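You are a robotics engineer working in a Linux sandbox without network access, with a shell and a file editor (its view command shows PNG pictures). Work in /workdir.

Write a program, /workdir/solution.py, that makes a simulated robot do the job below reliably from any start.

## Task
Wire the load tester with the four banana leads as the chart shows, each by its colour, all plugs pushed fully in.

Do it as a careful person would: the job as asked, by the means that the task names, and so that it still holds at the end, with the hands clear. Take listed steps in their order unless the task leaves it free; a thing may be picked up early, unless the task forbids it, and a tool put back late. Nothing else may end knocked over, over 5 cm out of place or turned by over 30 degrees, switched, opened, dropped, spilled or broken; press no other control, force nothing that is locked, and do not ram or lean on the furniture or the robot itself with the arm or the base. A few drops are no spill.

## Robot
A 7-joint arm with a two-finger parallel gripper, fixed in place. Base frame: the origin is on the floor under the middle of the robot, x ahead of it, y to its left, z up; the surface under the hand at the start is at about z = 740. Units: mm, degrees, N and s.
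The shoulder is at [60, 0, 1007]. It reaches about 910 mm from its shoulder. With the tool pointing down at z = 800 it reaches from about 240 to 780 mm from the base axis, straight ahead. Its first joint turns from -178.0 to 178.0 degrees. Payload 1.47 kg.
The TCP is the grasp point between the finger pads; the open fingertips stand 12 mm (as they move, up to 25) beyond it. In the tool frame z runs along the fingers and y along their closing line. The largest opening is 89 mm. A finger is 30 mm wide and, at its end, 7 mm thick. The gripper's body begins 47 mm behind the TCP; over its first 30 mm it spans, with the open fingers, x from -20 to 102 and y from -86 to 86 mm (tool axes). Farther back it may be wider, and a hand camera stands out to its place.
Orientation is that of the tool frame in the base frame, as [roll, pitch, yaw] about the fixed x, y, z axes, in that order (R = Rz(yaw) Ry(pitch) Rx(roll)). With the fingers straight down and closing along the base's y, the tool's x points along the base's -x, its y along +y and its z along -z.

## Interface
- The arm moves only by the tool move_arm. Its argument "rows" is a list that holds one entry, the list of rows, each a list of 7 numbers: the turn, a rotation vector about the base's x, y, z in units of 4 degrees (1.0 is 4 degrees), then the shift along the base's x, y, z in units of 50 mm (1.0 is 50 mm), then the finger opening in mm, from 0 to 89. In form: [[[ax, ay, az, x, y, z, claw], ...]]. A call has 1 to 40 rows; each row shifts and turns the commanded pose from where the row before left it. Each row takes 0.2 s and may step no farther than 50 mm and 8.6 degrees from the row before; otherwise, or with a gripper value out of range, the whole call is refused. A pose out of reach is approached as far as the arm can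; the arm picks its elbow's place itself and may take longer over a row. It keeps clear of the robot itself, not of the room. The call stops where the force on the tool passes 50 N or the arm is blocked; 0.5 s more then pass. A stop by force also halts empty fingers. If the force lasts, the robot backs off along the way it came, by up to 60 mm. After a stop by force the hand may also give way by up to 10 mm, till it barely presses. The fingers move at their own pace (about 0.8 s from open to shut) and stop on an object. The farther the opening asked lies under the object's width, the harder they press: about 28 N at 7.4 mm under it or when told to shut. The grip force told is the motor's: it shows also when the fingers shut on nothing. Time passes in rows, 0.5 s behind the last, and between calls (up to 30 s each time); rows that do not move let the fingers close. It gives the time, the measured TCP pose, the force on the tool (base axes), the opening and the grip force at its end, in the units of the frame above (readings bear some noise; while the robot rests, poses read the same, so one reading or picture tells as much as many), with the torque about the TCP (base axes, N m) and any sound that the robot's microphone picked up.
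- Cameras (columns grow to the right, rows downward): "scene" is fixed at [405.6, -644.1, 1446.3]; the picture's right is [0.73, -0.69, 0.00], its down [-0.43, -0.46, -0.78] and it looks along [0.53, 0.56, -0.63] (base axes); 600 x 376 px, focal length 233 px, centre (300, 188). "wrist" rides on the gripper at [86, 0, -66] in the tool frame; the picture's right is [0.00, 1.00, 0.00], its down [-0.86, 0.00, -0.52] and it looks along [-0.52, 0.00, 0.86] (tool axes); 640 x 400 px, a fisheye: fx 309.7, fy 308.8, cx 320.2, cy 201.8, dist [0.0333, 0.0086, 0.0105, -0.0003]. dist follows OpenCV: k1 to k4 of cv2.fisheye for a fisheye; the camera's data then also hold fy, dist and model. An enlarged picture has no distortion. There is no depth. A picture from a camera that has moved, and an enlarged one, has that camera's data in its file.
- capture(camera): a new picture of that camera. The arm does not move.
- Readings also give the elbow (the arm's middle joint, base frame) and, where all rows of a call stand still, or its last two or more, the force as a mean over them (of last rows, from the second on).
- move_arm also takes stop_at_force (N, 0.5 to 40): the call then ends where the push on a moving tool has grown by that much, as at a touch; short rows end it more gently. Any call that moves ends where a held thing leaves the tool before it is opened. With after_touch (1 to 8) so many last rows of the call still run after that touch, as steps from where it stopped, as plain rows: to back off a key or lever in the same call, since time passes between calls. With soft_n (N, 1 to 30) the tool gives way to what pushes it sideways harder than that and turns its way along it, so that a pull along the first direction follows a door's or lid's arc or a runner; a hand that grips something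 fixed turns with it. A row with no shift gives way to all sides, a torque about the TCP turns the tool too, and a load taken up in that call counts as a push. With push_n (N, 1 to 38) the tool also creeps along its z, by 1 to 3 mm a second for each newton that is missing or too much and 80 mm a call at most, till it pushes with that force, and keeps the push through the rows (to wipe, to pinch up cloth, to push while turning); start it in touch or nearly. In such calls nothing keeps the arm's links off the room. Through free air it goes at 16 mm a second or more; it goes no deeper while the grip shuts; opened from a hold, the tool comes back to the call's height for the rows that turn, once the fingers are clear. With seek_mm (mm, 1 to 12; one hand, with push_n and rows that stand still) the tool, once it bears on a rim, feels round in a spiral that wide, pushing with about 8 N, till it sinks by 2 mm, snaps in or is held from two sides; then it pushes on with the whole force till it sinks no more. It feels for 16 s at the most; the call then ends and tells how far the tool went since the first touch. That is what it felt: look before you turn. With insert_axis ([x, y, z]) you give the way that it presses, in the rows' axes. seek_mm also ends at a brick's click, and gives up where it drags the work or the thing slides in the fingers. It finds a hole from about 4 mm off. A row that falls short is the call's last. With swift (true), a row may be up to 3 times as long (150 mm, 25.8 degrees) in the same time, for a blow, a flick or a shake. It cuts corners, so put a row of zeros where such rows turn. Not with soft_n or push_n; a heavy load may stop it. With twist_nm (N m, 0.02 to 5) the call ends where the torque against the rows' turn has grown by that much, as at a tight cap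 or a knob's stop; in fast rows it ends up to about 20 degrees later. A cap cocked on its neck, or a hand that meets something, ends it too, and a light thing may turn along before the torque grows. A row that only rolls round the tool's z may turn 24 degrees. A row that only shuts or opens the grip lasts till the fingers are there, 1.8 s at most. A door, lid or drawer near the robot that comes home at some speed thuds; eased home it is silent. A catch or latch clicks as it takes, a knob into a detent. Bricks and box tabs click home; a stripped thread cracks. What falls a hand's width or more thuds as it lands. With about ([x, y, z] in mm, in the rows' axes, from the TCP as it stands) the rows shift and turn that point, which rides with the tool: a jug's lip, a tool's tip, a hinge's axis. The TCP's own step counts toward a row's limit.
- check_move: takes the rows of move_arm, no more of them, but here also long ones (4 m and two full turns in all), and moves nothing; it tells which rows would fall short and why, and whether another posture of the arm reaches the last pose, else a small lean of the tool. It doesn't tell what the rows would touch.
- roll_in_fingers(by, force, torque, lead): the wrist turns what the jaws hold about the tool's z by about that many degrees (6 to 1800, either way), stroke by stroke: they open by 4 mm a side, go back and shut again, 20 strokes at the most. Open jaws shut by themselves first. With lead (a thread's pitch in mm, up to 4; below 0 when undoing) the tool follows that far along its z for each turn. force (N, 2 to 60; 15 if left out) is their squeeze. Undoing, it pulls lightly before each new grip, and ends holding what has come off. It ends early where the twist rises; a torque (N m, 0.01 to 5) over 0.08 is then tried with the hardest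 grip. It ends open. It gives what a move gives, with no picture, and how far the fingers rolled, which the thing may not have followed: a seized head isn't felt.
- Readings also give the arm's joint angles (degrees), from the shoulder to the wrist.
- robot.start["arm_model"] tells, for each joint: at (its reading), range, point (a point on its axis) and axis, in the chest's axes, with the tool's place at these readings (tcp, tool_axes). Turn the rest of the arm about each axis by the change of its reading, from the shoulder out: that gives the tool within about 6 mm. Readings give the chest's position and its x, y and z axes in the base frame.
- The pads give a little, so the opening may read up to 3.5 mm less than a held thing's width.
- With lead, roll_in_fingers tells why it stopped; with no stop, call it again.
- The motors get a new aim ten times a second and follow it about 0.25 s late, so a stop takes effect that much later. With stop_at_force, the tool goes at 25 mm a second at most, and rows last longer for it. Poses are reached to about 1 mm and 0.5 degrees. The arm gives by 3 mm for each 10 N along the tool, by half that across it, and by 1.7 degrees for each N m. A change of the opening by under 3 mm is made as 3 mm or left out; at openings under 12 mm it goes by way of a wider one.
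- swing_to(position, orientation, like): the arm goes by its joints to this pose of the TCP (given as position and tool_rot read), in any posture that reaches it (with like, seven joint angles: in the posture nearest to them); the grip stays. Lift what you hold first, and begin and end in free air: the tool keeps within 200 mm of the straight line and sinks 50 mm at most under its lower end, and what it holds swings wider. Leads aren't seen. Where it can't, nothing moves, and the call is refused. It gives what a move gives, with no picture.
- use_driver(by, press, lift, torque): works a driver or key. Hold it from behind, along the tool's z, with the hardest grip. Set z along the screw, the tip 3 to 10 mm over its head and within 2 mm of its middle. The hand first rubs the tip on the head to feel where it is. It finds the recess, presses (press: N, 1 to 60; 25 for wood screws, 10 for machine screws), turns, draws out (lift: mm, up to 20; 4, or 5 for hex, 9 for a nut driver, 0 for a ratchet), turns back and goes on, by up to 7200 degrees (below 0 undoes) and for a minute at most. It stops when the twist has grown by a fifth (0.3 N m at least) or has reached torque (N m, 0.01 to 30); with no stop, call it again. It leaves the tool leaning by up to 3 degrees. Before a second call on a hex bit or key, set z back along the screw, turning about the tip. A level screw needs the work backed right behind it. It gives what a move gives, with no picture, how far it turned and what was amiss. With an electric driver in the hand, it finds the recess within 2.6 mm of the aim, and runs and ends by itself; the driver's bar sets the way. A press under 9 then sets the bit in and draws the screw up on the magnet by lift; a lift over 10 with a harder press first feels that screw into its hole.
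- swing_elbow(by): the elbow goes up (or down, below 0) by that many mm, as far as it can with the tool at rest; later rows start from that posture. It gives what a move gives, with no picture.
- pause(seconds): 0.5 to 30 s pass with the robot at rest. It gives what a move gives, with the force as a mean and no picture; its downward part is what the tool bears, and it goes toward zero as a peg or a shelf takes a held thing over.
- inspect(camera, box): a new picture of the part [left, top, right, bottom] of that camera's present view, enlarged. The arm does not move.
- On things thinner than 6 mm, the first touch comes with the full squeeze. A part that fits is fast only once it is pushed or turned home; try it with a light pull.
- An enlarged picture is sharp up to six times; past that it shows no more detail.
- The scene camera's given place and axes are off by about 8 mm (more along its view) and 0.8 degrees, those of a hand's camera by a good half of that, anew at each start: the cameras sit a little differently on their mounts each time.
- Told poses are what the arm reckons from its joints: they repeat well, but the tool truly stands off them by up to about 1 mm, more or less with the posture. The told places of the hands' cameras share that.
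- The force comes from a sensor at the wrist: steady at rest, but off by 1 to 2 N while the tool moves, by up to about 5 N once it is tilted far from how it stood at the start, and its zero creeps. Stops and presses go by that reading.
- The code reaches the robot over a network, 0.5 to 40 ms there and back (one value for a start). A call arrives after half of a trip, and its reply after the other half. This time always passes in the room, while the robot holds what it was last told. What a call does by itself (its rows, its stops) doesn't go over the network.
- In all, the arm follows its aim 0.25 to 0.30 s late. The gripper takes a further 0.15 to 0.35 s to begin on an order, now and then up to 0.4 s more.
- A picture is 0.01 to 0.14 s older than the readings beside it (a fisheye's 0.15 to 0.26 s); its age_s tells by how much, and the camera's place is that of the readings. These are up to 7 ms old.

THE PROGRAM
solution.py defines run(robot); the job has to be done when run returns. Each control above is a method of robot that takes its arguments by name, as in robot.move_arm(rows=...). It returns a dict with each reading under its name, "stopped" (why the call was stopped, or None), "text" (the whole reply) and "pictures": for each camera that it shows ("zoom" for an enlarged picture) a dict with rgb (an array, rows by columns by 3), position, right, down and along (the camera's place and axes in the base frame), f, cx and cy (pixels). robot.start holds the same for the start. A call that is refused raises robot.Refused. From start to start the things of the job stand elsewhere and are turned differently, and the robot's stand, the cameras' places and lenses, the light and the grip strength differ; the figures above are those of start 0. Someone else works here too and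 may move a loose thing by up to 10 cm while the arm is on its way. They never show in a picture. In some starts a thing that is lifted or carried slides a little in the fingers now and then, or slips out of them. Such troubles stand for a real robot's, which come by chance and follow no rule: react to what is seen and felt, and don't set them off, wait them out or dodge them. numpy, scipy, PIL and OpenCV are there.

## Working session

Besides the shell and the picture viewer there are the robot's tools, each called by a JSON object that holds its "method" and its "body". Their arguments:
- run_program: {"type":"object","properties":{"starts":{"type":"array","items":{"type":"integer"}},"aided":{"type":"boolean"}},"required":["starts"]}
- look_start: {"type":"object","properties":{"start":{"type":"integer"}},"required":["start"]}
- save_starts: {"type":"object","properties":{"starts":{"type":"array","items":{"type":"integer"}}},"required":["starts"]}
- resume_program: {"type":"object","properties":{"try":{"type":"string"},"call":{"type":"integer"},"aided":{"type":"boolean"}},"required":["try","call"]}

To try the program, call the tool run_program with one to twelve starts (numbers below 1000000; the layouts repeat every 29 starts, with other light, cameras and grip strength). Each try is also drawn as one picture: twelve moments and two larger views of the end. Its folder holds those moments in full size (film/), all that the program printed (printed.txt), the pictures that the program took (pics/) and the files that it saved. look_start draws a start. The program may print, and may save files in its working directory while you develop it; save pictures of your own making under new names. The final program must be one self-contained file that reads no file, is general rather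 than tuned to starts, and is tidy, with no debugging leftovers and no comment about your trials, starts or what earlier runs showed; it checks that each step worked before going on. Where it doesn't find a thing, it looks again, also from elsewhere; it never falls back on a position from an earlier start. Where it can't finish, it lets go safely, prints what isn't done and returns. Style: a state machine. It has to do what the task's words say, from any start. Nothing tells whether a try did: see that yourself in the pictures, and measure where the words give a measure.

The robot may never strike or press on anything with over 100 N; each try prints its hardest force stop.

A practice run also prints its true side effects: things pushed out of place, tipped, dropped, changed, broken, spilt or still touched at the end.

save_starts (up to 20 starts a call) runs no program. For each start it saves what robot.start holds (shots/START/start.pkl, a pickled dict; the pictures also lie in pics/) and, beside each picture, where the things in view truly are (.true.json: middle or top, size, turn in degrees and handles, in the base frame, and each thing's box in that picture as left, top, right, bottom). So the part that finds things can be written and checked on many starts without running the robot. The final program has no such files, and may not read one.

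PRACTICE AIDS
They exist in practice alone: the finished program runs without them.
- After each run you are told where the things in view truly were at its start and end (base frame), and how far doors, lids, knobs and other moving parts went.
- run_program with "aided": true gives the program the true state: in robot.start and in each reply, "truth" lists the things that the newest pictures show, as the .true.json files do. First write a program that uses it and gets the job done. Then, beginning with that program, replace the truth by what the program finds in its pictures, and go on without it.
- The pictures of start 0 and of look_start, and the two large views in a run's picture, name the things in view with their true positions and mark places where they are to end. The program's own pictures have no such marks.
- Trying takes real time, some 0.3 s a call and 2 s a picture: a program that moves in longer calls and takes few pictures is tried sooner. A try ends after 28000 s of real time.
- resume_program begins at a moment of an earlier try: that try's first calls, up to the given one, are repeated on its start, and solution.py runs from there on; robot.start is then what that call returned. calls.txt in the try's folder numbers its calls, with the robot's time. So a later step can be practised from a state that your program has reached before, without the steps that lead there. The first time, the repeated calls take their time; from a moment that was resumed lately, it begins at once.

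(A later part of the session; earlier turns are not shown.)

View /workdir/v/ms0.png

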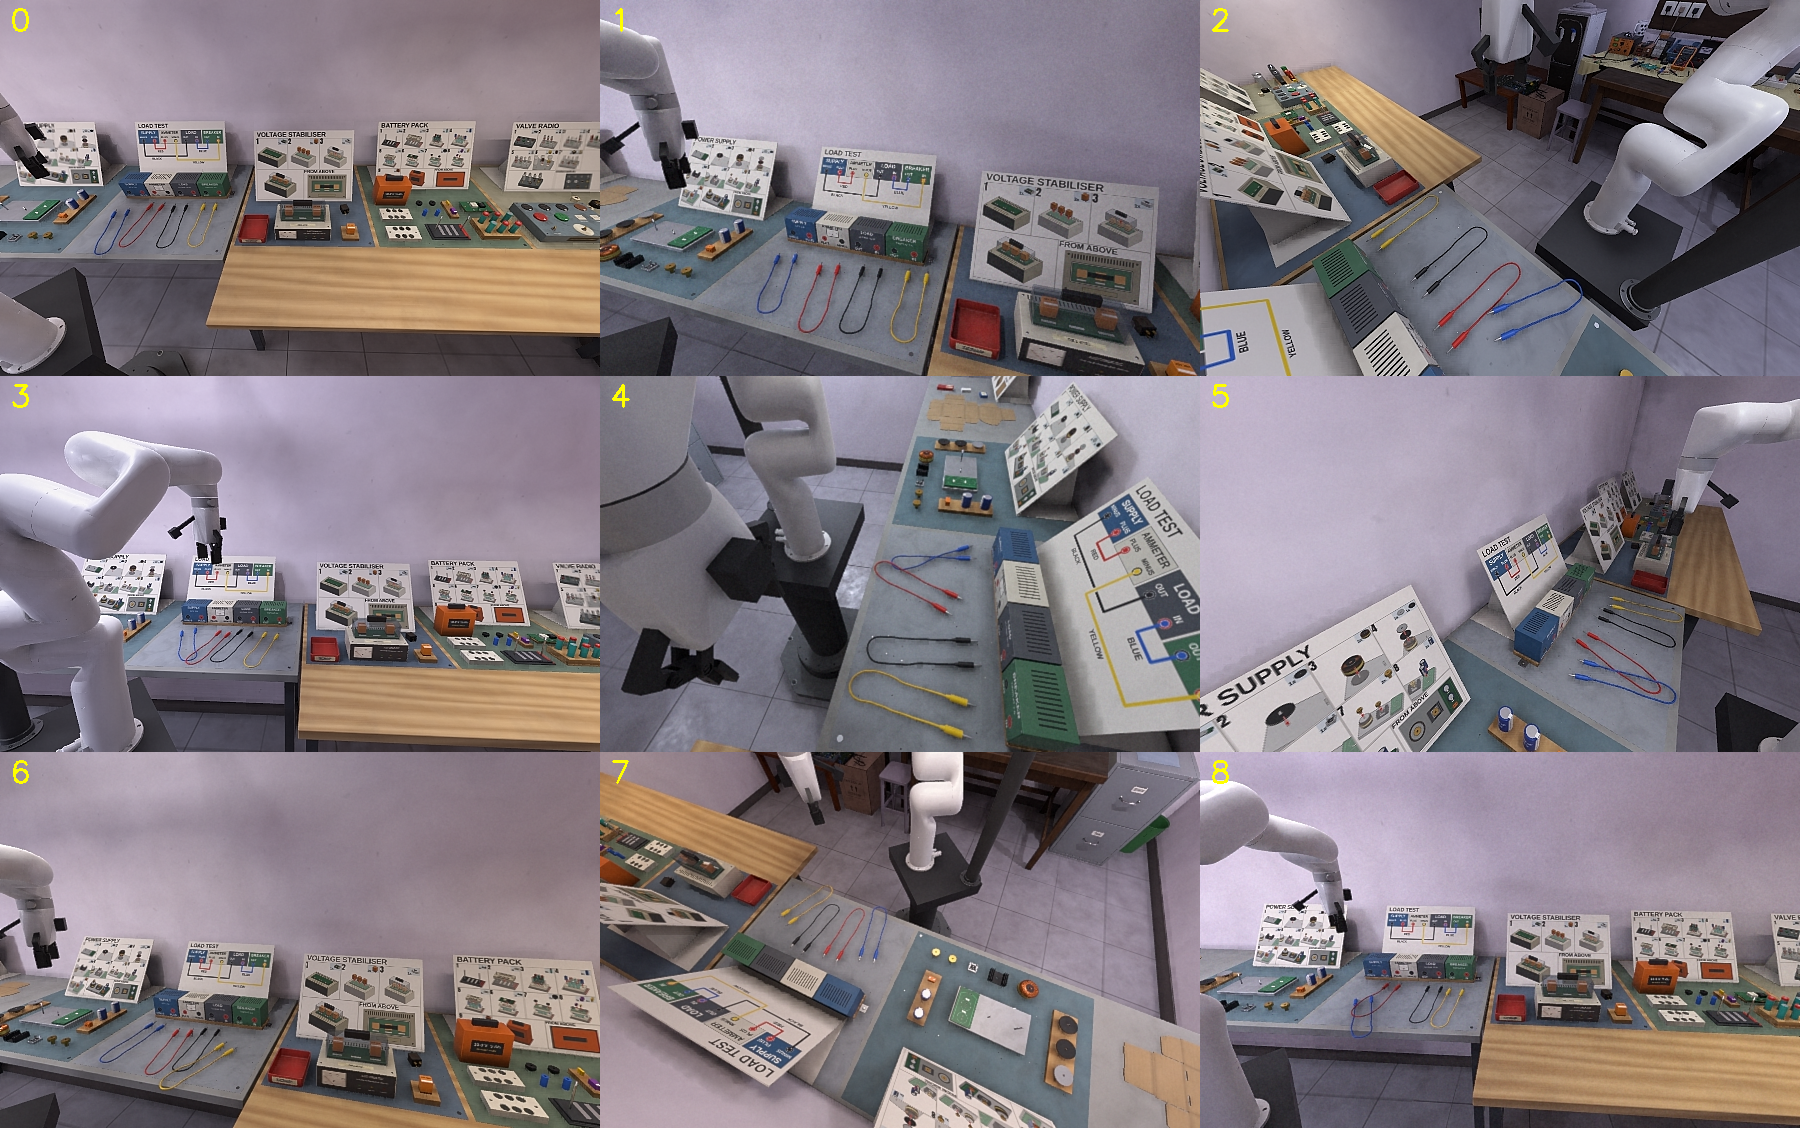

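View /workdir/v/mw0.png

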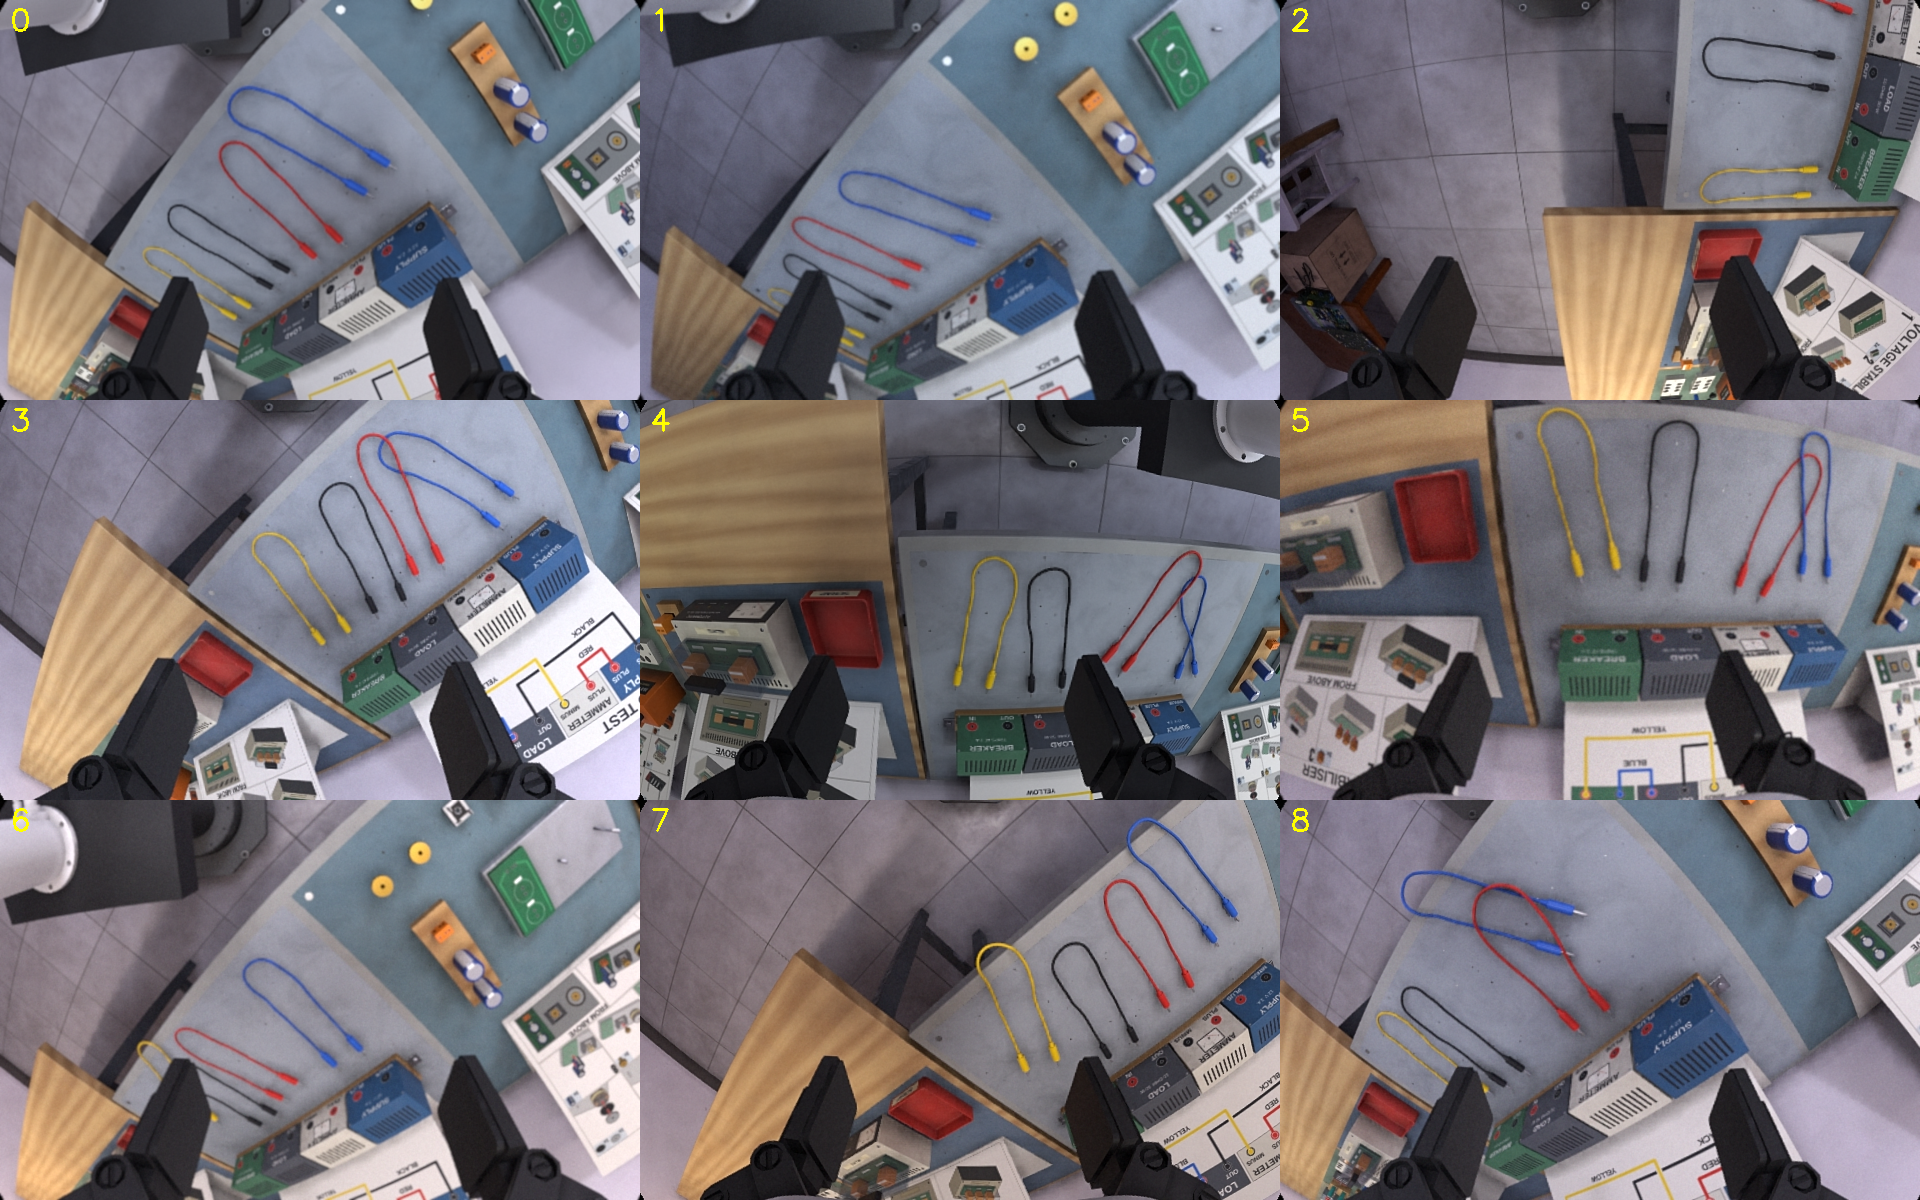

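View /workdir/v/ms1.png

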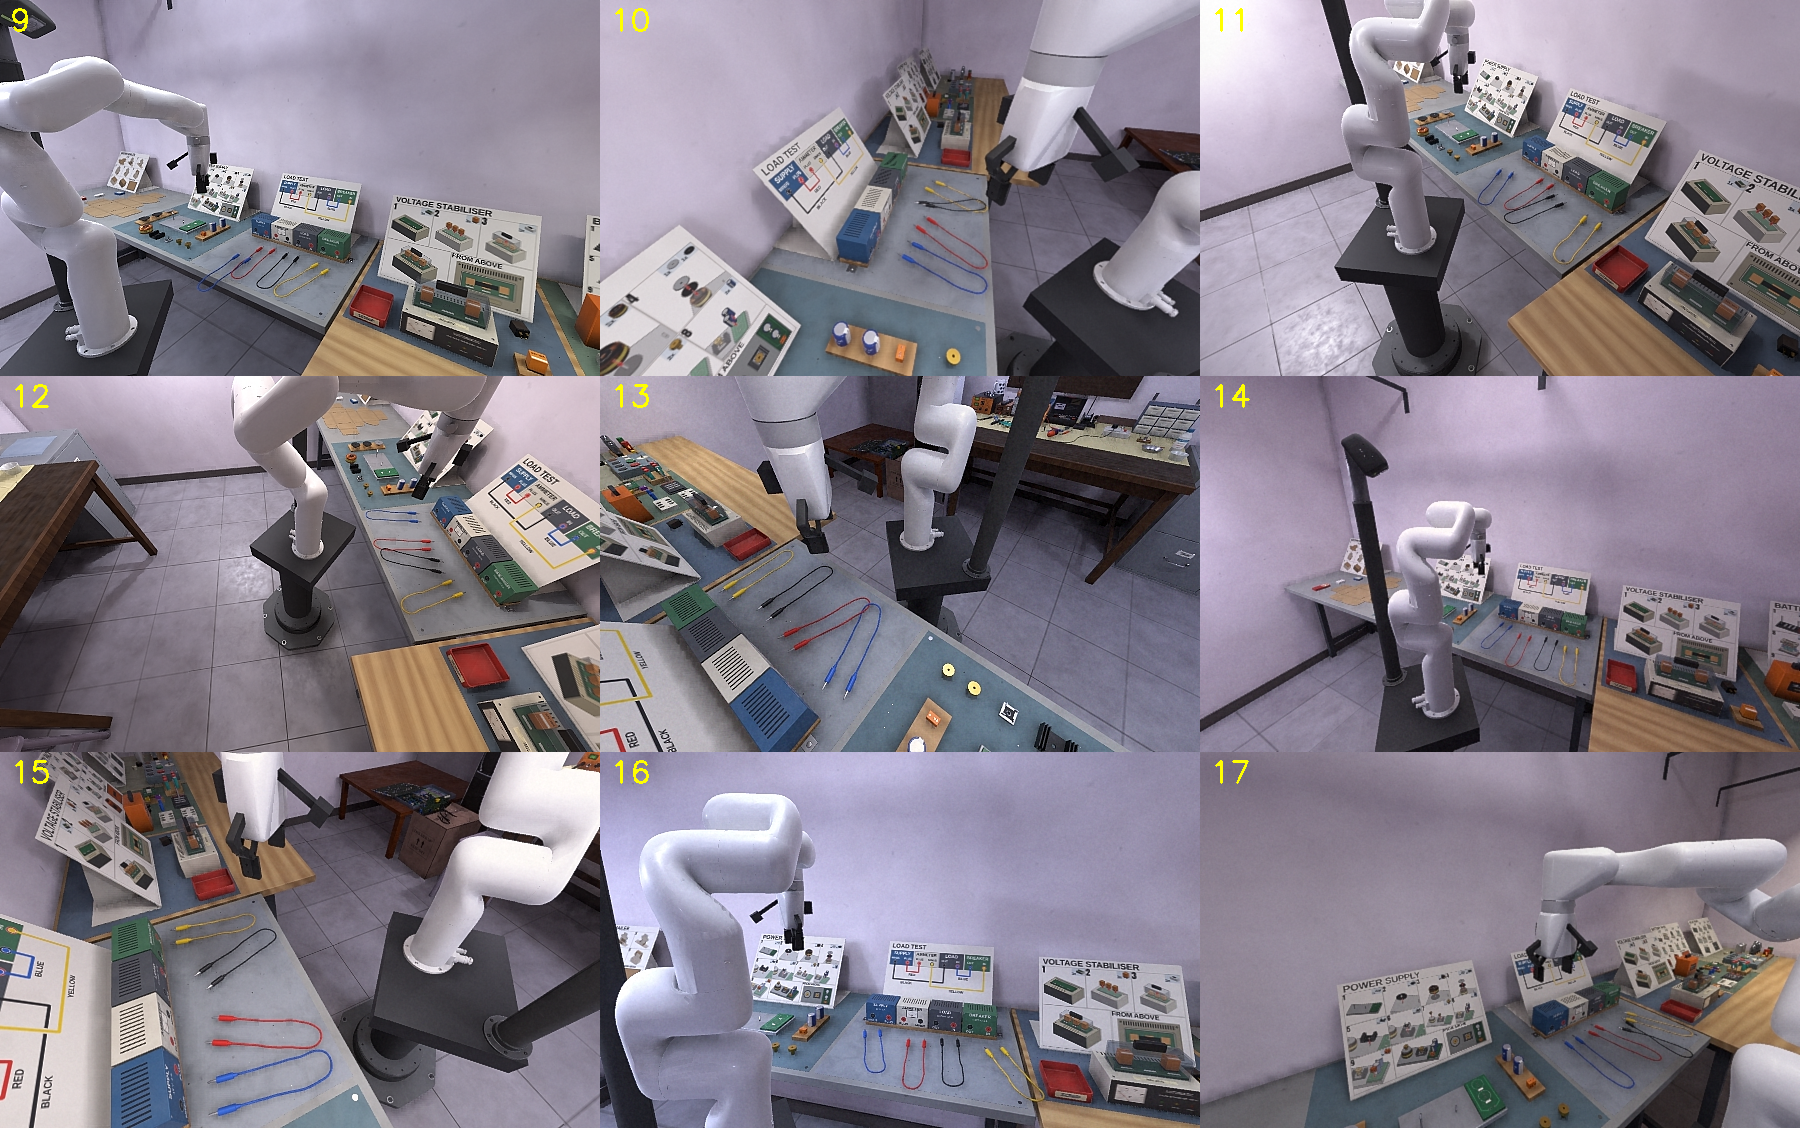

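View /workdir/v/mw1.png

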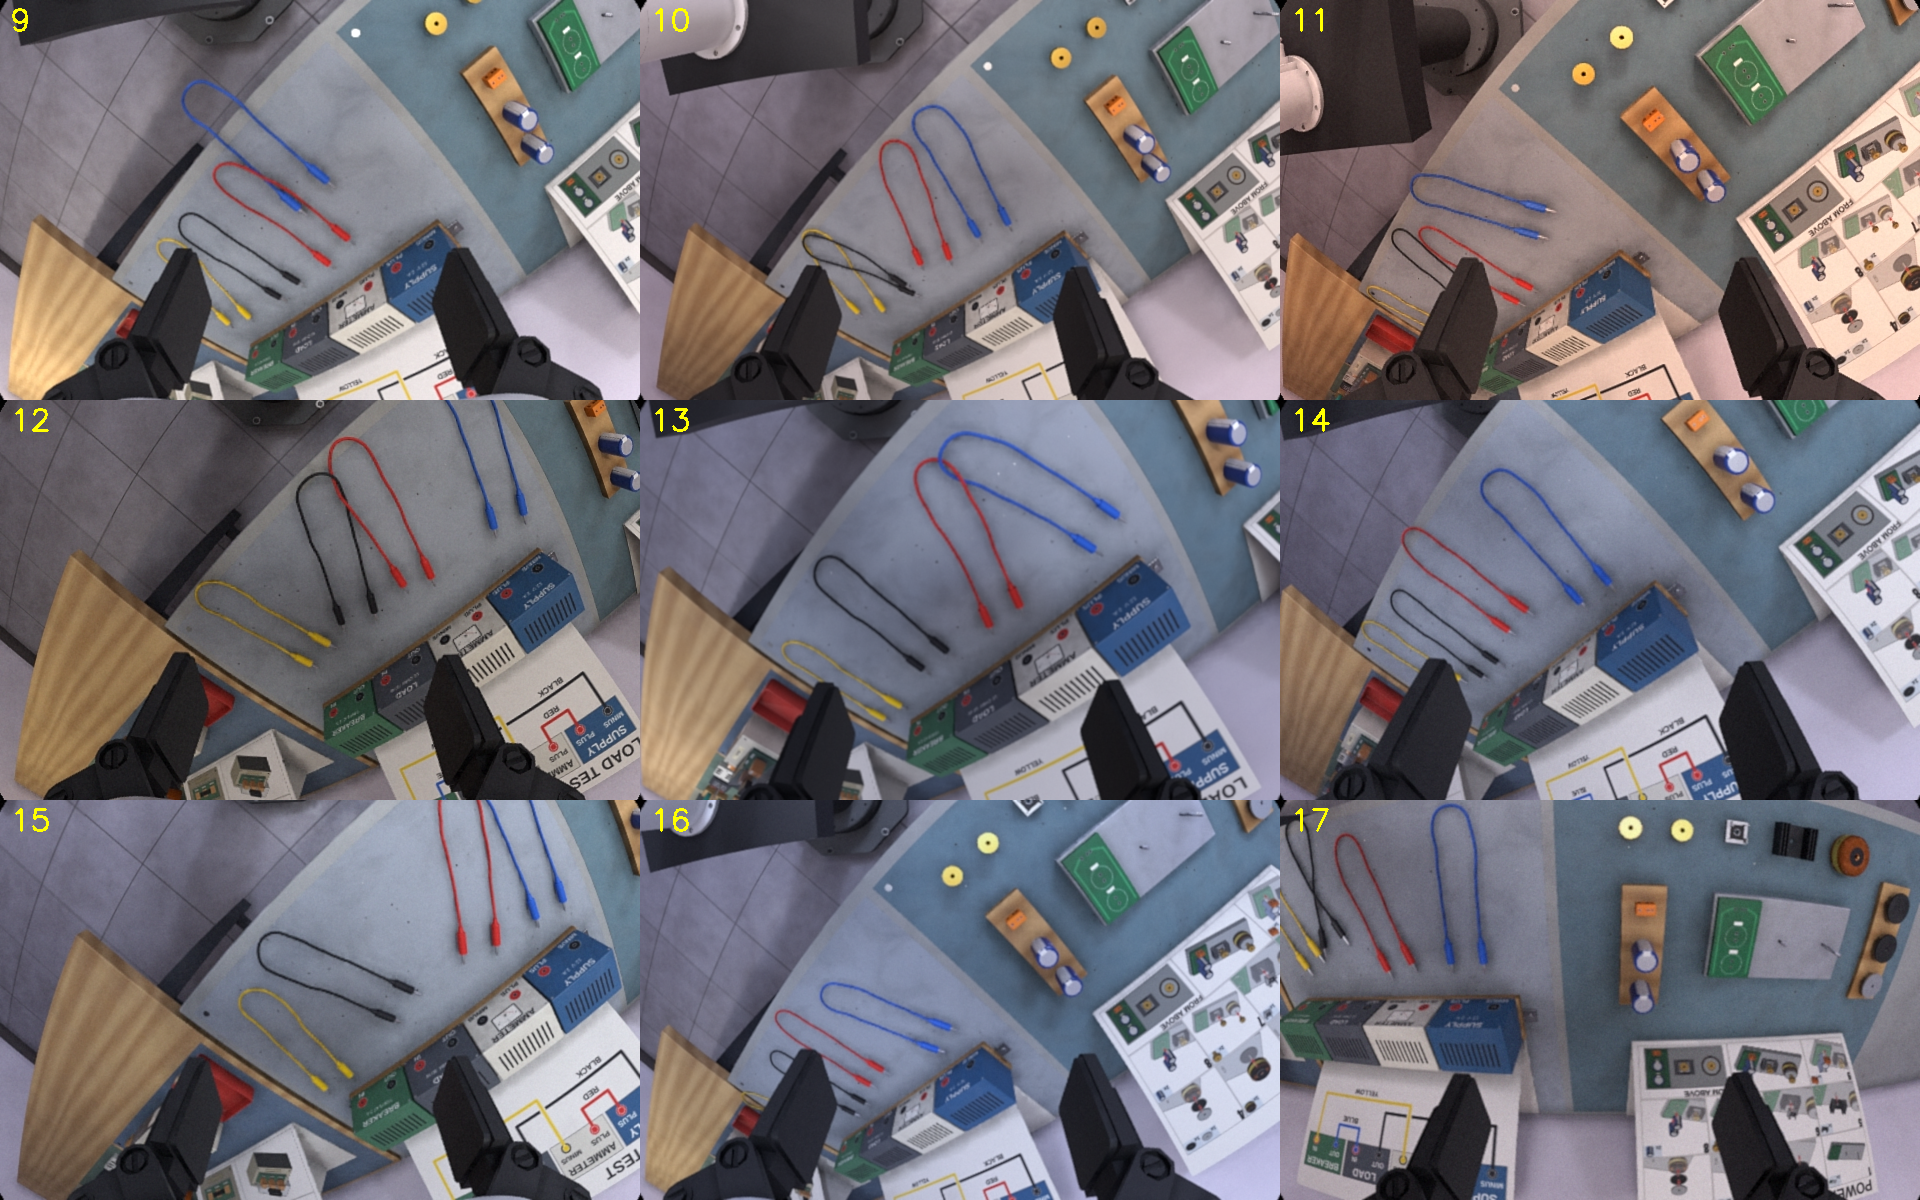

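```bash
cd /workdir; cat > lib0.py <<'E'
import numpy as np, cv2, pickle, time
from scipy.spatial.transform import Rotation as Rot
R0=np.diag([-1.,1,-1])
def Rz(a): return Rot.from_euler('z',a,degrees=True).as_matrix()
def Ry(a): return Rot.from_euler('y',a,degrees=True).as_matrix()
def tool(head,tilt=0): return Rz(head)@Ry(-tilt)@R0
class Arm:
    def __init__(s,robot):
        s.r=robot; s.last=robot.start; s.grip=float(min(89,robot.start['grip_width'])); s.n=0
    @property
    def p(s): return np.array(s.last['position'],float)
    @property
    def R(s): return Rot.from_euler('xyz',s.last['tool_rot'],degrees=True).as_matrix()
    def go(s,p=None,R=None,grip=None,step=40,hold=0,**kw):
        p=s.p if p is None else np.array(p,float); R=s.R if R is None else R
        if grip is not None: s.grip=grip
        d=p-s.p; w=np.degrees(Rot.from_matrix(R@s.R.T).as_rotvec())
        n=int(max(1,np.ceil(np.linalg.norm(d)/step),np.ceil(np.linalg.norm(w)/8)))
        rows=[[*(w/n/4),*(d/n/50),s.grip]]*n+[[0]*6+[s.grip]]*hold
        rows=[[float(x) for x in r] for r in rows]
        s.last=s.r.move_arm(rows=[rows],**kw)
        print('go',p.round(1),'->',s.last['position'],s.last['tool_rot'],'F',s.last['force'],'w',s.last['grip_width'],s.last['grip_force'],s.last['stopped'],'t',s.last['clock'],list(s.last.get('pictures',{})))
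        return s.last
    def save(s,rep,name):
        pickle.dump({k:v for k,v in rep.items()}|{'arm':{k:v for k,v in s.last.items() if k!='pictures'}},open(name+'.pkl','wb'))
        for c,pic in rep['pictures'].items():
            cv2.imwrite(f'{name}_{c}.png',pic['rgb'][...,::-1])
        return rep
    def snap(s,name,cam='wrist'): return s.save(s.r.capture(camera=cam),name)
    def zoom(s,name,box,cam='wrist'): return s.save(s.r.inspect(camera=cam,box=box),name)
E
cat lib0.py > solution.py; cat >> solution.py <<'E'
def run(robot):
    a=Arm(robot)
    print(robot.start.get('truth'))
    r=a.go([450,250,1000],tool(45)); print(r['text']); print(r.keys())
    r=a.snap('a'); print(r['text']); print(r.keys())
    a.go([480,280,900],tool(45,20))
    a.snap('b')
    r=a.zoom('b1',[160,150,480,350]); print(r['text'],{k:(v if k!='rgb' else v.shape) for k,v in r['pictures']['zoom'].items()})
    r=a.zoom('b2',[0,0,640,400]); print(r['text'],{k:(v if k!='rgb' else v.shape) for k,v in r['pictures']['zoom'].items()})
    a.go([450,250,900],tool(45,45))
    a.snap('c')
    r=a.zoom('c1',[160,100,480,300]); print(r['text'],{k:(v if k!='rgb' else v.shape) for k,v in r['pictures']['zoom'].items()})
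    r=a.zoom('c2',[270,170,370,230]); print(r['text'],{k:(v if k!='rgb' else v.shape) for k,v in r['pictures']['zoom'].items()})
    print(r.get('truth'))
    r=a.zoom('s',[100,100,250,260],'scene');print(r['text'],{k:(v if k!='rgb' else v.shape) for k,v in r['pictures']['zoom'].items()})
E
```

```text
(no output)
```

{"method": "run_program", "body": {"starts": [0], "aided": true}}

```text
start 0: the program ran to its end; ended at 6 s after 11 calls; force stops 0; side effects: none; picture: runs/004_start0/film.png
truly, at the start (base frame, mm): blue banana lead middle [279.0, 287.0, 743.0]; blue banana plug middle [321.0, 405.0, 746.0], turned 148.0 degrees; blue banana plug middle [365.0, 377.0, 746.0], turned 148.0 degrees; red banana lead middle [370.0, 250.0, 743.0]; red banana plug middle [448.0, 348.0, 746.0], turned 130.0 degrees; red banana plug middle [481.0, 308.0, 746.0], turned 130.0 degrees; black banana lead middle [460.0, 151.0, 743.0]; black banana plug middle [516.0, 263.0, 746.0], turned 142.0 degrees; black banana plug middle [556.0, 231.0, 746.0], turned 142.0 degrees; yellow banana lead middle [547.0, 76.0, 743.0]; yellow banana plug middle [612.0, 183.0, 746.0], turned 137.0 degrees; yellow banana plug middle [650.0, 147.0, 746.0], turned 137.0 degrees; brass thumb nut middle [115.0, 433.0, 752.0], turned 135.0 degrees; orange terminal plug middle [170.0, 516.0, 759.0], turned 135.0 degrees; blue capacitor middle [211.0, 557.0, 772.0], turned 135.0 degrees; brass thumb nut middle [73.0, 476.0, 752.0], turned 135.0 degrees
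truly, at the end (base frame, mm): blue banana lead middle [279.0, 287.0, 743.0]; blue banana plug middle [321.0, 405.0, 746.0], turned 148.0 degrees; blue banana plug middle [365.0, 377.0, 746.0], turned 148.0 degrees; red banana lead middle [370.0, 250.0, 743.0]; red banana plug middle [448.0, 348.0, 746.0], turned 130.0 degrees; red banana plug middle [481.0, 308.0, 746.0], turned 130.0 degrees; black banana lead middle [460.0, 151.0, 743.0]; black banana plug middle [516.0, 263.0, 746.0], turned 142.0 degrees; black banana plug middle [556.0, 231.0, 746.0], turned 142.0 degrees; yellow banana lead middle [547.0, 76.0, 743.0]; yellow banana plug middle [612.0, 183.0, 746.0], turned 137.0 degrees; yellow banana plug middle [650.0, 147.0, 746.0], turned 137.0 degrees; wiring chart middle [680.0, 451.0, 873.0], turned -45.0 degrees; brass thumb nut middle [115.0, 433.0, 752.0], turned 135.0 degrees; blue capacitor middle [211.0, 557.0, 772.0], turned 135.0 degrees; orange terminal plug middle [170.0, 516.0, 759.0], turned 135.0 degrees
'foot_top_z': [740.0, 752.0]}, {'name': 'blue banana plug', 'centre': [365.0, 377.0, 746.0], 'size': [12.0, 12.0, 56.0], 'yaw': 148.0, 'tilt': 90, 'foot_top_z': [740.0, 752.0]}, {'name': 'red banana lead', 'centre': [370.0, 250.0, 743.0], 'corners': [[316.0, 187.0, 742.0], [461.0, 291.0, 746.0], [428.0, 331.0, 746.0], [297.0, 214.0, 742.0]], 'top_z': 746.0}, {'name': 'red banana plug', 'centre': [448.0, 348.0, 746.0], 'size': [12.0, 12.0, 56.0], 'yaw': 130.0, 'tilt': 90, 'foot_top_z': [740.0, 752.0]}, {'name': 'red banana plug', 'centre': [481.0, 308.0, 746.0], 'size': [12.0, 12.0, 56.0], 'yaw': 130.0, 'tilt': 90, 'foot_top_z': [740.0, 752.0]}, {'name': 'black banana lead', 'centre': [460.0, 151.0, 743.0], 'corners': [[395.0, 105.0, 742.0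], [429.0, 81.0, 742.0], [540.0, 210.0, 746.0], [499.0, 243.0, 746.0]], 'top_z': 746.0}, {'name': 'black banana plug', 'centre': [516.0, 263.0, 746.0], 'size': [12.0, 12.0, 56.0], 'yaw': 142.0, 'tilt': 90, 'foot_top_z': [740.0, 752.0]}, {'name': 'black banana plug', 'centre': [556.0, 231.0, 746.0], 'size': [12.0, 12.0, 56.0], 'yaw': 142.0, 'tilt': 90, 'foot_top_z': [740.0, 752.0]}, {'name': 'yellow banana lead', 'centre': [547.0, 76.0, 743.0], 'corners': [[484.0, 31.0, 742.0], [511.0, 4.0, 742.0], [632.0, 128.0, 746.0], [594.0, 164.0, 746.0]], 'top_z': 746.0}, {'name': 'yellow banana plug', 'centre': [612.0, 183.0, 746.0], 'size': [12.0, 12.0, 56.0], 'yaw': 137.0, 'tilt': 90, 'foot_top_z': [740.0, 752.0]}, {'name': 'yellow banana plug', 'centre': [650.0, 147.0, 746.0], 'size': [12.0, 12.0, 56.0], 'yaw': 137.0, 'tilt': 90, 'foot_top_z': [740.0, 752.0]}, {'name': 'wiring chart', 'centre': [680.0, 451.0, 873.0], 'size': [420.0, 193.0, 265.0], 'yaw': -45.0, 'tilt': 0, 'foot_top_z': [740.0, 1005.0]}, {'name': 'brass thumb nut', 'centre': [115.0, 433.0, 752.0], 'size': [25.0, 25.0, 24.0], 'yaw': 135.0, 'tilt': 0, 'foot_top_z': [740.0, 764.0]}, {'name': 'blue capacitor', 'centre': [211.0, 557.0, 772.0], 'size': [30.0, 30.0, 48.0], 'yaw': 135.0, 'tilt': 0, 'foot_top_z': [747.0, 796.0]}, {'name': 'orange terminal plug', 'centre': [170.0, 516.0, 759.0], 'size': [24.0, 14.0, 25.0], 'yaw': 135.0, 'tilt': 0, 'foot_top_z': [747.0, 772.0]}]
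2.35 times; it has an f, cx and cy of its own {'position': array([ 405.6, -644.1, 1446.3]), 'right': array([ 0.7271, -0.6865,  0.    ]), 'down': array([-0.4331, -0.4588, -0.7759]), 'along': array([ 0.5326,  0.5642, -0.6309]), 'f': 546.5, 'cx': 593.8, 'cy': 206.8, 'age_s': 0.028, 'rgb': (376, 600, 3)}
```

```bash
cd /workdir; ls -R runs/004_start0; cut -c1-900 runs/004_start0/printed.txt | grep -v banana; cat runs/004_start0/calls.txt | cut -c1-200
```

```text
runs/004_start0:
a.pkl
a_wrist.png
b.pkl
b1.pkl
b1_zoom.png
b2.pkl
b2_zoom.png
b_wrist.png
c.pkl
c1.pkl
c1_zoom.png
c2.pkl
c2_zoom.png
c_wrist.png
calls.txt
film
film.png
pics
printed.txt
s.pkl
s_zoom.png
solution.py

runs/004_start0/film:
00_0s.png
01_0s.png
02_0s.png
03_6s.png
04_6s.png
05_6s.png
06_6s.png
07_6s.png
08_6s.png
09_6s.png
10_6s.png
11_6s.png

runs/004_start0/pics:
000_scene.json
000_scene.png
000_wrist.json
000_wrist.png
002_wrist.json
002_wrist.png
004_wrist.json
004_wrist.png
005_zoom.json
005_zoom.png
006_zoom.json
006_zoom.png
009_wrist.json
009_wrist.png
010_zoom.json
010_zoom.png
011_zoom.json
011_zoom.png
012_zoom.json
012_zoom.png
go [ 450.  250. 1000.] -> [450.0, 250.7, 999.9] [-180.0, 0.0, -134.6] F [0.2, 0.1, 0.2] w 88.8 0.1 None t 2.4 []
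clock: 2.4
position: [450.0, 250.7, 999.9]
tool_rot: [-180.0, 0.0, -134.6]
force: [0.2, 0.1, 0.2]
wrist_torque: [-0.01, 0.04, 0.0]
grip_width: 88.8
grip_force: 0.1
joint angles: [121.9, -21.1, -79.7, 113.1, -21.9, 72.1, -175.4]
elbow: [154.9, -55.0, 1284.1]
joints allow a turn about the tool's z of: [360.0, -30.0]
chest position: [0.1, 0.1, 1006.8]
chest axes: [[1.0, 0.0, 0.0], [0.0, 1.0, 0.0], [0.0, 0.0, 1.0]]
dict_keys(['stopped', 'text', 'clock', 'position', 'tool_rot', 'force', 'wrist_torque', 'grip_width', 'grip_force', 'joint angles', 'elbow', "joints allow a turn about the tool's z of", 'chest position', 'chest axes', 'truth', 'pictures'])
taken
dict_keys(['stopped', 'text', 'taken', 'truth', 'pictures'])
go [480. 280. 900.] -> [480.6, 279.6, 900.3] [179.9, 19.9, -135.6] F [0.0, 0.0, 0.4] w 88.8 0.1 None t 3.7 []
1.70 times; it has an f, cx and cy of its own {'position': array([405.5, 207.4, 931.2]), 'right': array([-0.7013,  0.7129,  0.0028]), 'down': array([0.4494, 0.4392, 0.778 ]), 'along': array([ 0.5533,  0.5469, -0.6283]), 'f': 527.1, 'cx': 320.3, 'cy': 219.8, 'age_s': 0.182, 'rgb': (640, 640, 3)}
0.48 times; it has an f, cx and cy of its own {'position': array([405.6, 207.4, 931.2]), 'right': array([-0.7014,  0.7129,  0.0026]), 'down': array([0.4489, 0.4389, 0.7784]), 'along': array([ 0.5538,  0.5471, -0.6278]), 'f': 149.2, 'cx': 319.8, 'cy': 319.8, 'age_s': 0.195, 'rgb': (640, 640, 3)}
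go [450. 250. 900.] -> [450.0, 249.2, 900.2] [-179.8, 45.1, -134.8] F [-0.6, -0.5, 0.6] w 88.8 0.0 None t 6.0 []
1.77 times; it has an f, cx and cy of its own {'position': array([373.6, 173.2, 884.7]), 'right': array([-0.7084,  0.7058, -0.0015]), 'down': array([0.1679, 0.1706, 0.971 ]), 'along': array([ 0.6855,  0.6875, -0.2393]), 'f': 549.7, 'cx': 320.3, 'cy': 323.8, 'age_s': 0.211, 'rgb': (640, 640, 3)}
6.33 times; it has an f, cx and cy of its own {'position': array([373.6, 173.3, 884.7]), 'right': array([-0.7084,  0.7058, -0.0015]), 'down': array([0.1679, 0.1706, 0.971 ]), 'along': array([ 0.6855,  0.6875, -0.2393]), 'f': 1959.7, 'cx': 321.2, 'cy': 331.2, 'age_s': 0.204, 'rgb': (640, 640, 3)}
2.35 times; it has an f, cx and cy of its own {'position': array([ 405.6, -644.1, 1446.3]), 'right': array([ 0.7271, -0.6865,  0.    ]), 'down': array([-0.4331, -0.4588, -0.7759]), 'along': array([ 0.5326,  0.5642, -0.6309]), 'f': 546.5, 'cx': 593.8, 'cy': 206.8, 'age_s': 0.028, 'rgb': (376, 600, 3)}
1 2.4 s move_arm
2 2.4 s capture
3 3.7 s move_arm
4 3.7 s capture
5 3.8 s inspect
6 3.9 s inspect
7 6.0 s move_arm
8 6.1 s capture
9 6.1 s inspect
10 6.2 s inspect
11 6.2 s inspect
```

```bash
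cd /workdir/runs/004_start0; python3 -c "
import cv2,numpy as np
r=lambda n:cv2.imread(n)
a=np.vstack([r('a_wrist.png'),r('b_wrist.png'),r('c_wrist.png'),np.zeros((80,640,3),np.uint8)])
b=np.vstack([np.hstack([r('b1_zoom.png'),r('b2_zoom.png')]),np.hstack([r('c1_zoom.png'),r('c2_zoom.png')])])
cv2.imwrite('../../v/x.png',np.hstack([a,b]))"
```

```text
(no output)
```

View /workdir/v/x.png

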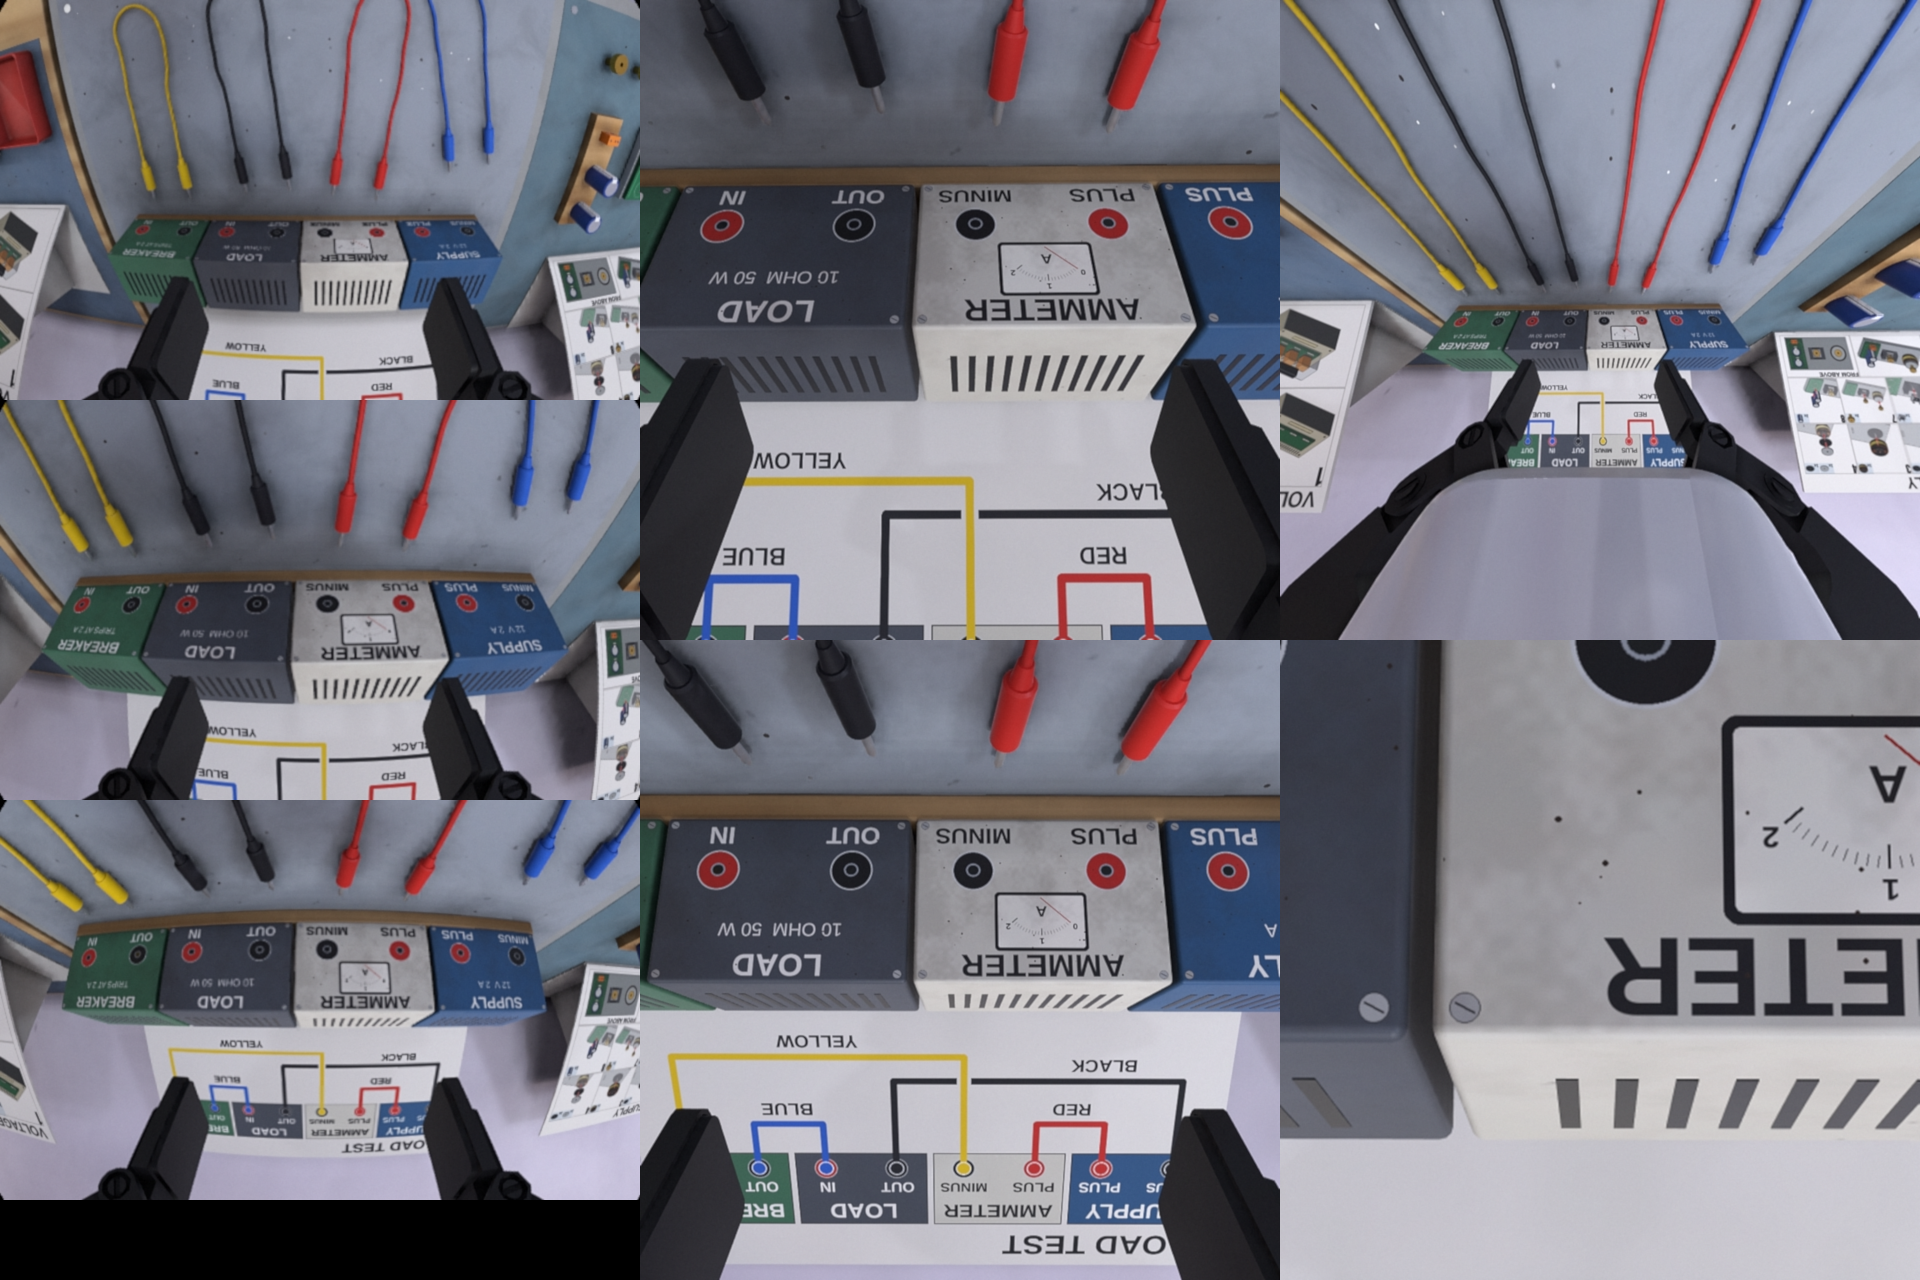

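```bash
cd /workdir; cat > geo.py <<'E'
import numpy as np, cv2, pickle
def load(n):
    d=pickle.load(open(n,'rb')); return list(d['pictures'].values())[0]
def axes(p): return np.array([p['right'],p['down'],p['along']],float).T
def rays(p,uv):
    uv=np.atleast_2d(np.array(uv,float))
    x=(uv[:,0]-p['cx'])/p['f']; y=(uv[:,1]-p['cy'])/p.get('fy',p['f'])
    if p.get('model')=='fisheye':
        r=np.hypot(x,y); th=r.copy(); k=p['dist']
        for _ in range(10): th=r/(1+k[0]*th**2+k[1]*th**4+k[2]*th**6+k[3]*th**8)
        s=np.sin(th)/np.maximum(r,1e-9); d=np.c_[x*s,y*s,np.cos(th)]
    else: d=np.c_[x,y,np.ones_like(x)]; d/=np.linalg.norm(d,axis=1)[:,None]
    return d@axes(p).T
def proj(p,X):
    c=(np.array(X,float)-p['position'])@axes(p)
    if p.get('model')=='fisheye':
        r=np.hypot(c[...,0],c[...,1]); th=np.arctan2(r,c[...,2]); k=p['dist']
        s=th*(1+k[0]*th**2+k[1]*th**4+k[2]*th**6+k[3]*th**8)/np.maximum(r,1e-9)
    else: s=1/c[...,2]
    return np.stack([c[...,0]*s*p['f']+p['cx'],c[...,1]*s*p.get('fy',p['f'])+p['cy']],-1)
def tri(obs):
    A=np.zeros((3,3));b=np.zeros(3)
    for p,uv in obs:
        d=rays(p,uv)[0];M=np.eye(3)-np.outer(d,d);A+=M;b+=M@p['position']
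    X=np.linalg.solve(A,b)
    return X,[np.round(proj(p,X)-uv,1) for p,uv in obs]
E
python3 -c "
from geo import *
D='runs/004_start0/'
a,b,c,b1,c1=[load(D+n+'.pkl') for n in 'a b c b1 c1'.split()]
A=[(142,229),(185,229),(227,231),(278,232),(327,232),(376,232),(422,232),(468,230)]
B=[(82,204),(131,204),(186,204),(257,204),(327,203),(404,203),(466,203),(524,202)]
C=[(88,157),(137,154),(191,151),(259,149),(327,149),(399,150),(460,153),(516,156)]
u=np.array([np.cos(np.pi/4),np.sin(np.pi/4),0]);v=np.array([-u[1],u[0],0])
for x,y,z in zip(A,B,C):
    X,e=tri([(a,x),(b,y),(c,z)]);print(X.round(1),(X@u).round(1),(X@v).round(1),e)
for n,y,z in (('scr bl',(928-640,189),(927-640,827-640)),('scr load top',(895-640,319),(897-640,973-640)),('scr load bot',(906-640,188),(901-640,826-640)),('minus',(975-640,223),(973-640,870-640)),('load top l',(1214-640,318),(1187-640,974-640)),('chart y corner',(969-640,482),(964-640,1058-640)),('chart red',(1062-640,578),(1035-640,1124-640))):
    X,e=tri([(b1,y),(c1,z)]);print(n,X.round(1),(X@u).round(1),(X@v).round(1),e)
"

```

```text
[697.1 179.  782.2] 619.5 -366.3 [array([-0.9, -0.7]), array([-0.4,  0.5]), array([ 1.7, -0.3])]
[649.8 221.  784.7] 615.7 -303.2 [array([-1.5, -0.5]), array([ 0.2, -0.3]), array([2. , 0.3])]
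[614.7 260.3 782.9] 618.7 -250.6 [array([-1.5, -0.4]), array([ 0.6, -0.1]), array([1.7, 0.2])]
[572.9 303.5 782.4] 619.7 -190.4 [array([-1.9, -0.1]), array([ 0.8, -0.3]), array([1.8, 0.2])]
[533.3 342.6 782.6] 619.3 -134.9 [array([-2.3,  0. ]), array([2.1, 0.1]), array([ 1.3, -0.2])]
[491.9 384.9 782.3] 620.0 -75.7 [array([-0. ,  0.2]), array([ 0. , -0.3]), array([ 0., -0.])]
[453.1 424.8 782.3] 620.8 -20.0 [array([-0.3,  0.3]), array([ 1.2, -0.2]), array([-0.8, -0.3])]
[410.  466.6 782.4] 619.8 40.0 [array([-0.8,  0.7]), array([ 1.6, -0.4]), array([-0.3, -0.5])]
scr bl [548.1 326.5 762.6] 618.5 -156.6 [array([-0.4, -0.4]), array([0.5, 0.3])]
scr load top [554.9 317.8 832.1] 617.0 -167.6 [array([-2.3, -0.3]), array([2.1, 0.2])]
scr load bot [555.5 318.2 762.5] 617.7 -167.8 [array([-2.1, -0.4]), array([2.2, 0.3])]
minus [532.  340.8 784.5] 617.2 -135.2 [array([-1.2, -0.3]), array([1.2, 0.3])]
load top l [467.2 406.3 832.3] 617.7 -43.1 [array([-1.3, -0.2]), array([1.2, 0.4])]
chart y corner [638.1 442.9 857.7] 764.3 -138.0 [array([-0.8, -0.4]), array([0.7, 0.4])]
chart red [619.4 496.  901.8] 788.7 -87.2 [array([-2.1, -0.5]), array([1.7, 0.5])]
```

```bash
cd /workdir; cat lib0.py > solution.py; cat >> solution.py <<'E'
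def plugs(r): return [(t['name'][:3],t['centre'],t['yaw'],t['tilt'],t['foot_top_z']) for t in r.get('truth',[]) if 'banana plug' in t['name']]
def run(robot):
    a=Arm(robot)
    u=np.array([np.cos(np.radians(40)),np.sin(np.radians(40)),0]); P=np.array([448,348,746.]); Z=np.array([0,0,1.])
    a.go(P+40*u+Z*130,tool(40,0),grip=89)
    a.zoom('top',[220,60,420,260])
    a.go(P+Z*90,tool(-50,15),grip=89)
    a.zoom('side',[220,160,420,360])
    a.go(P+Z*90,tool(40,0),grip=26,hold=4)
    a.snap('open26')
    print(a.last['text'])
    a.go(P-3*u+Z*30)
    a.snap('down')
    a.go(P-3*u+Z*10,step=2,stop_at_force=4)
    print(a.last['text'])
    a.snap('touch')
    a.go(a.p+Z*2.5)
    a.go(grip=0,hold=5)
    print(a.last['text'])
    print(plugs(a.snap('grip')))
    a.go(a.p+Z*60,step=15)
    print(plugs(a.snap('lift')))
    a.zoom('held',[240,240,400,400])
    u=np.array([np.cos(np.pi/4),np.sin(np.pi/4),0]);S=np.array([491.9,384.9,782.3])
    a.go(S-60*u+Z*20,tool(45),step=15)
    print(plugs(a.snap('pre')))
    a.zoom('pre1',[240,240,400,400])
    a.go(S-40*u+Z*20,tool(45),step=15)
    a.zoom('pre2',[240,240,400,400])
    a.zoom('s',[90,170,240,260],'scene')
E
```

```text
(no output)
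```

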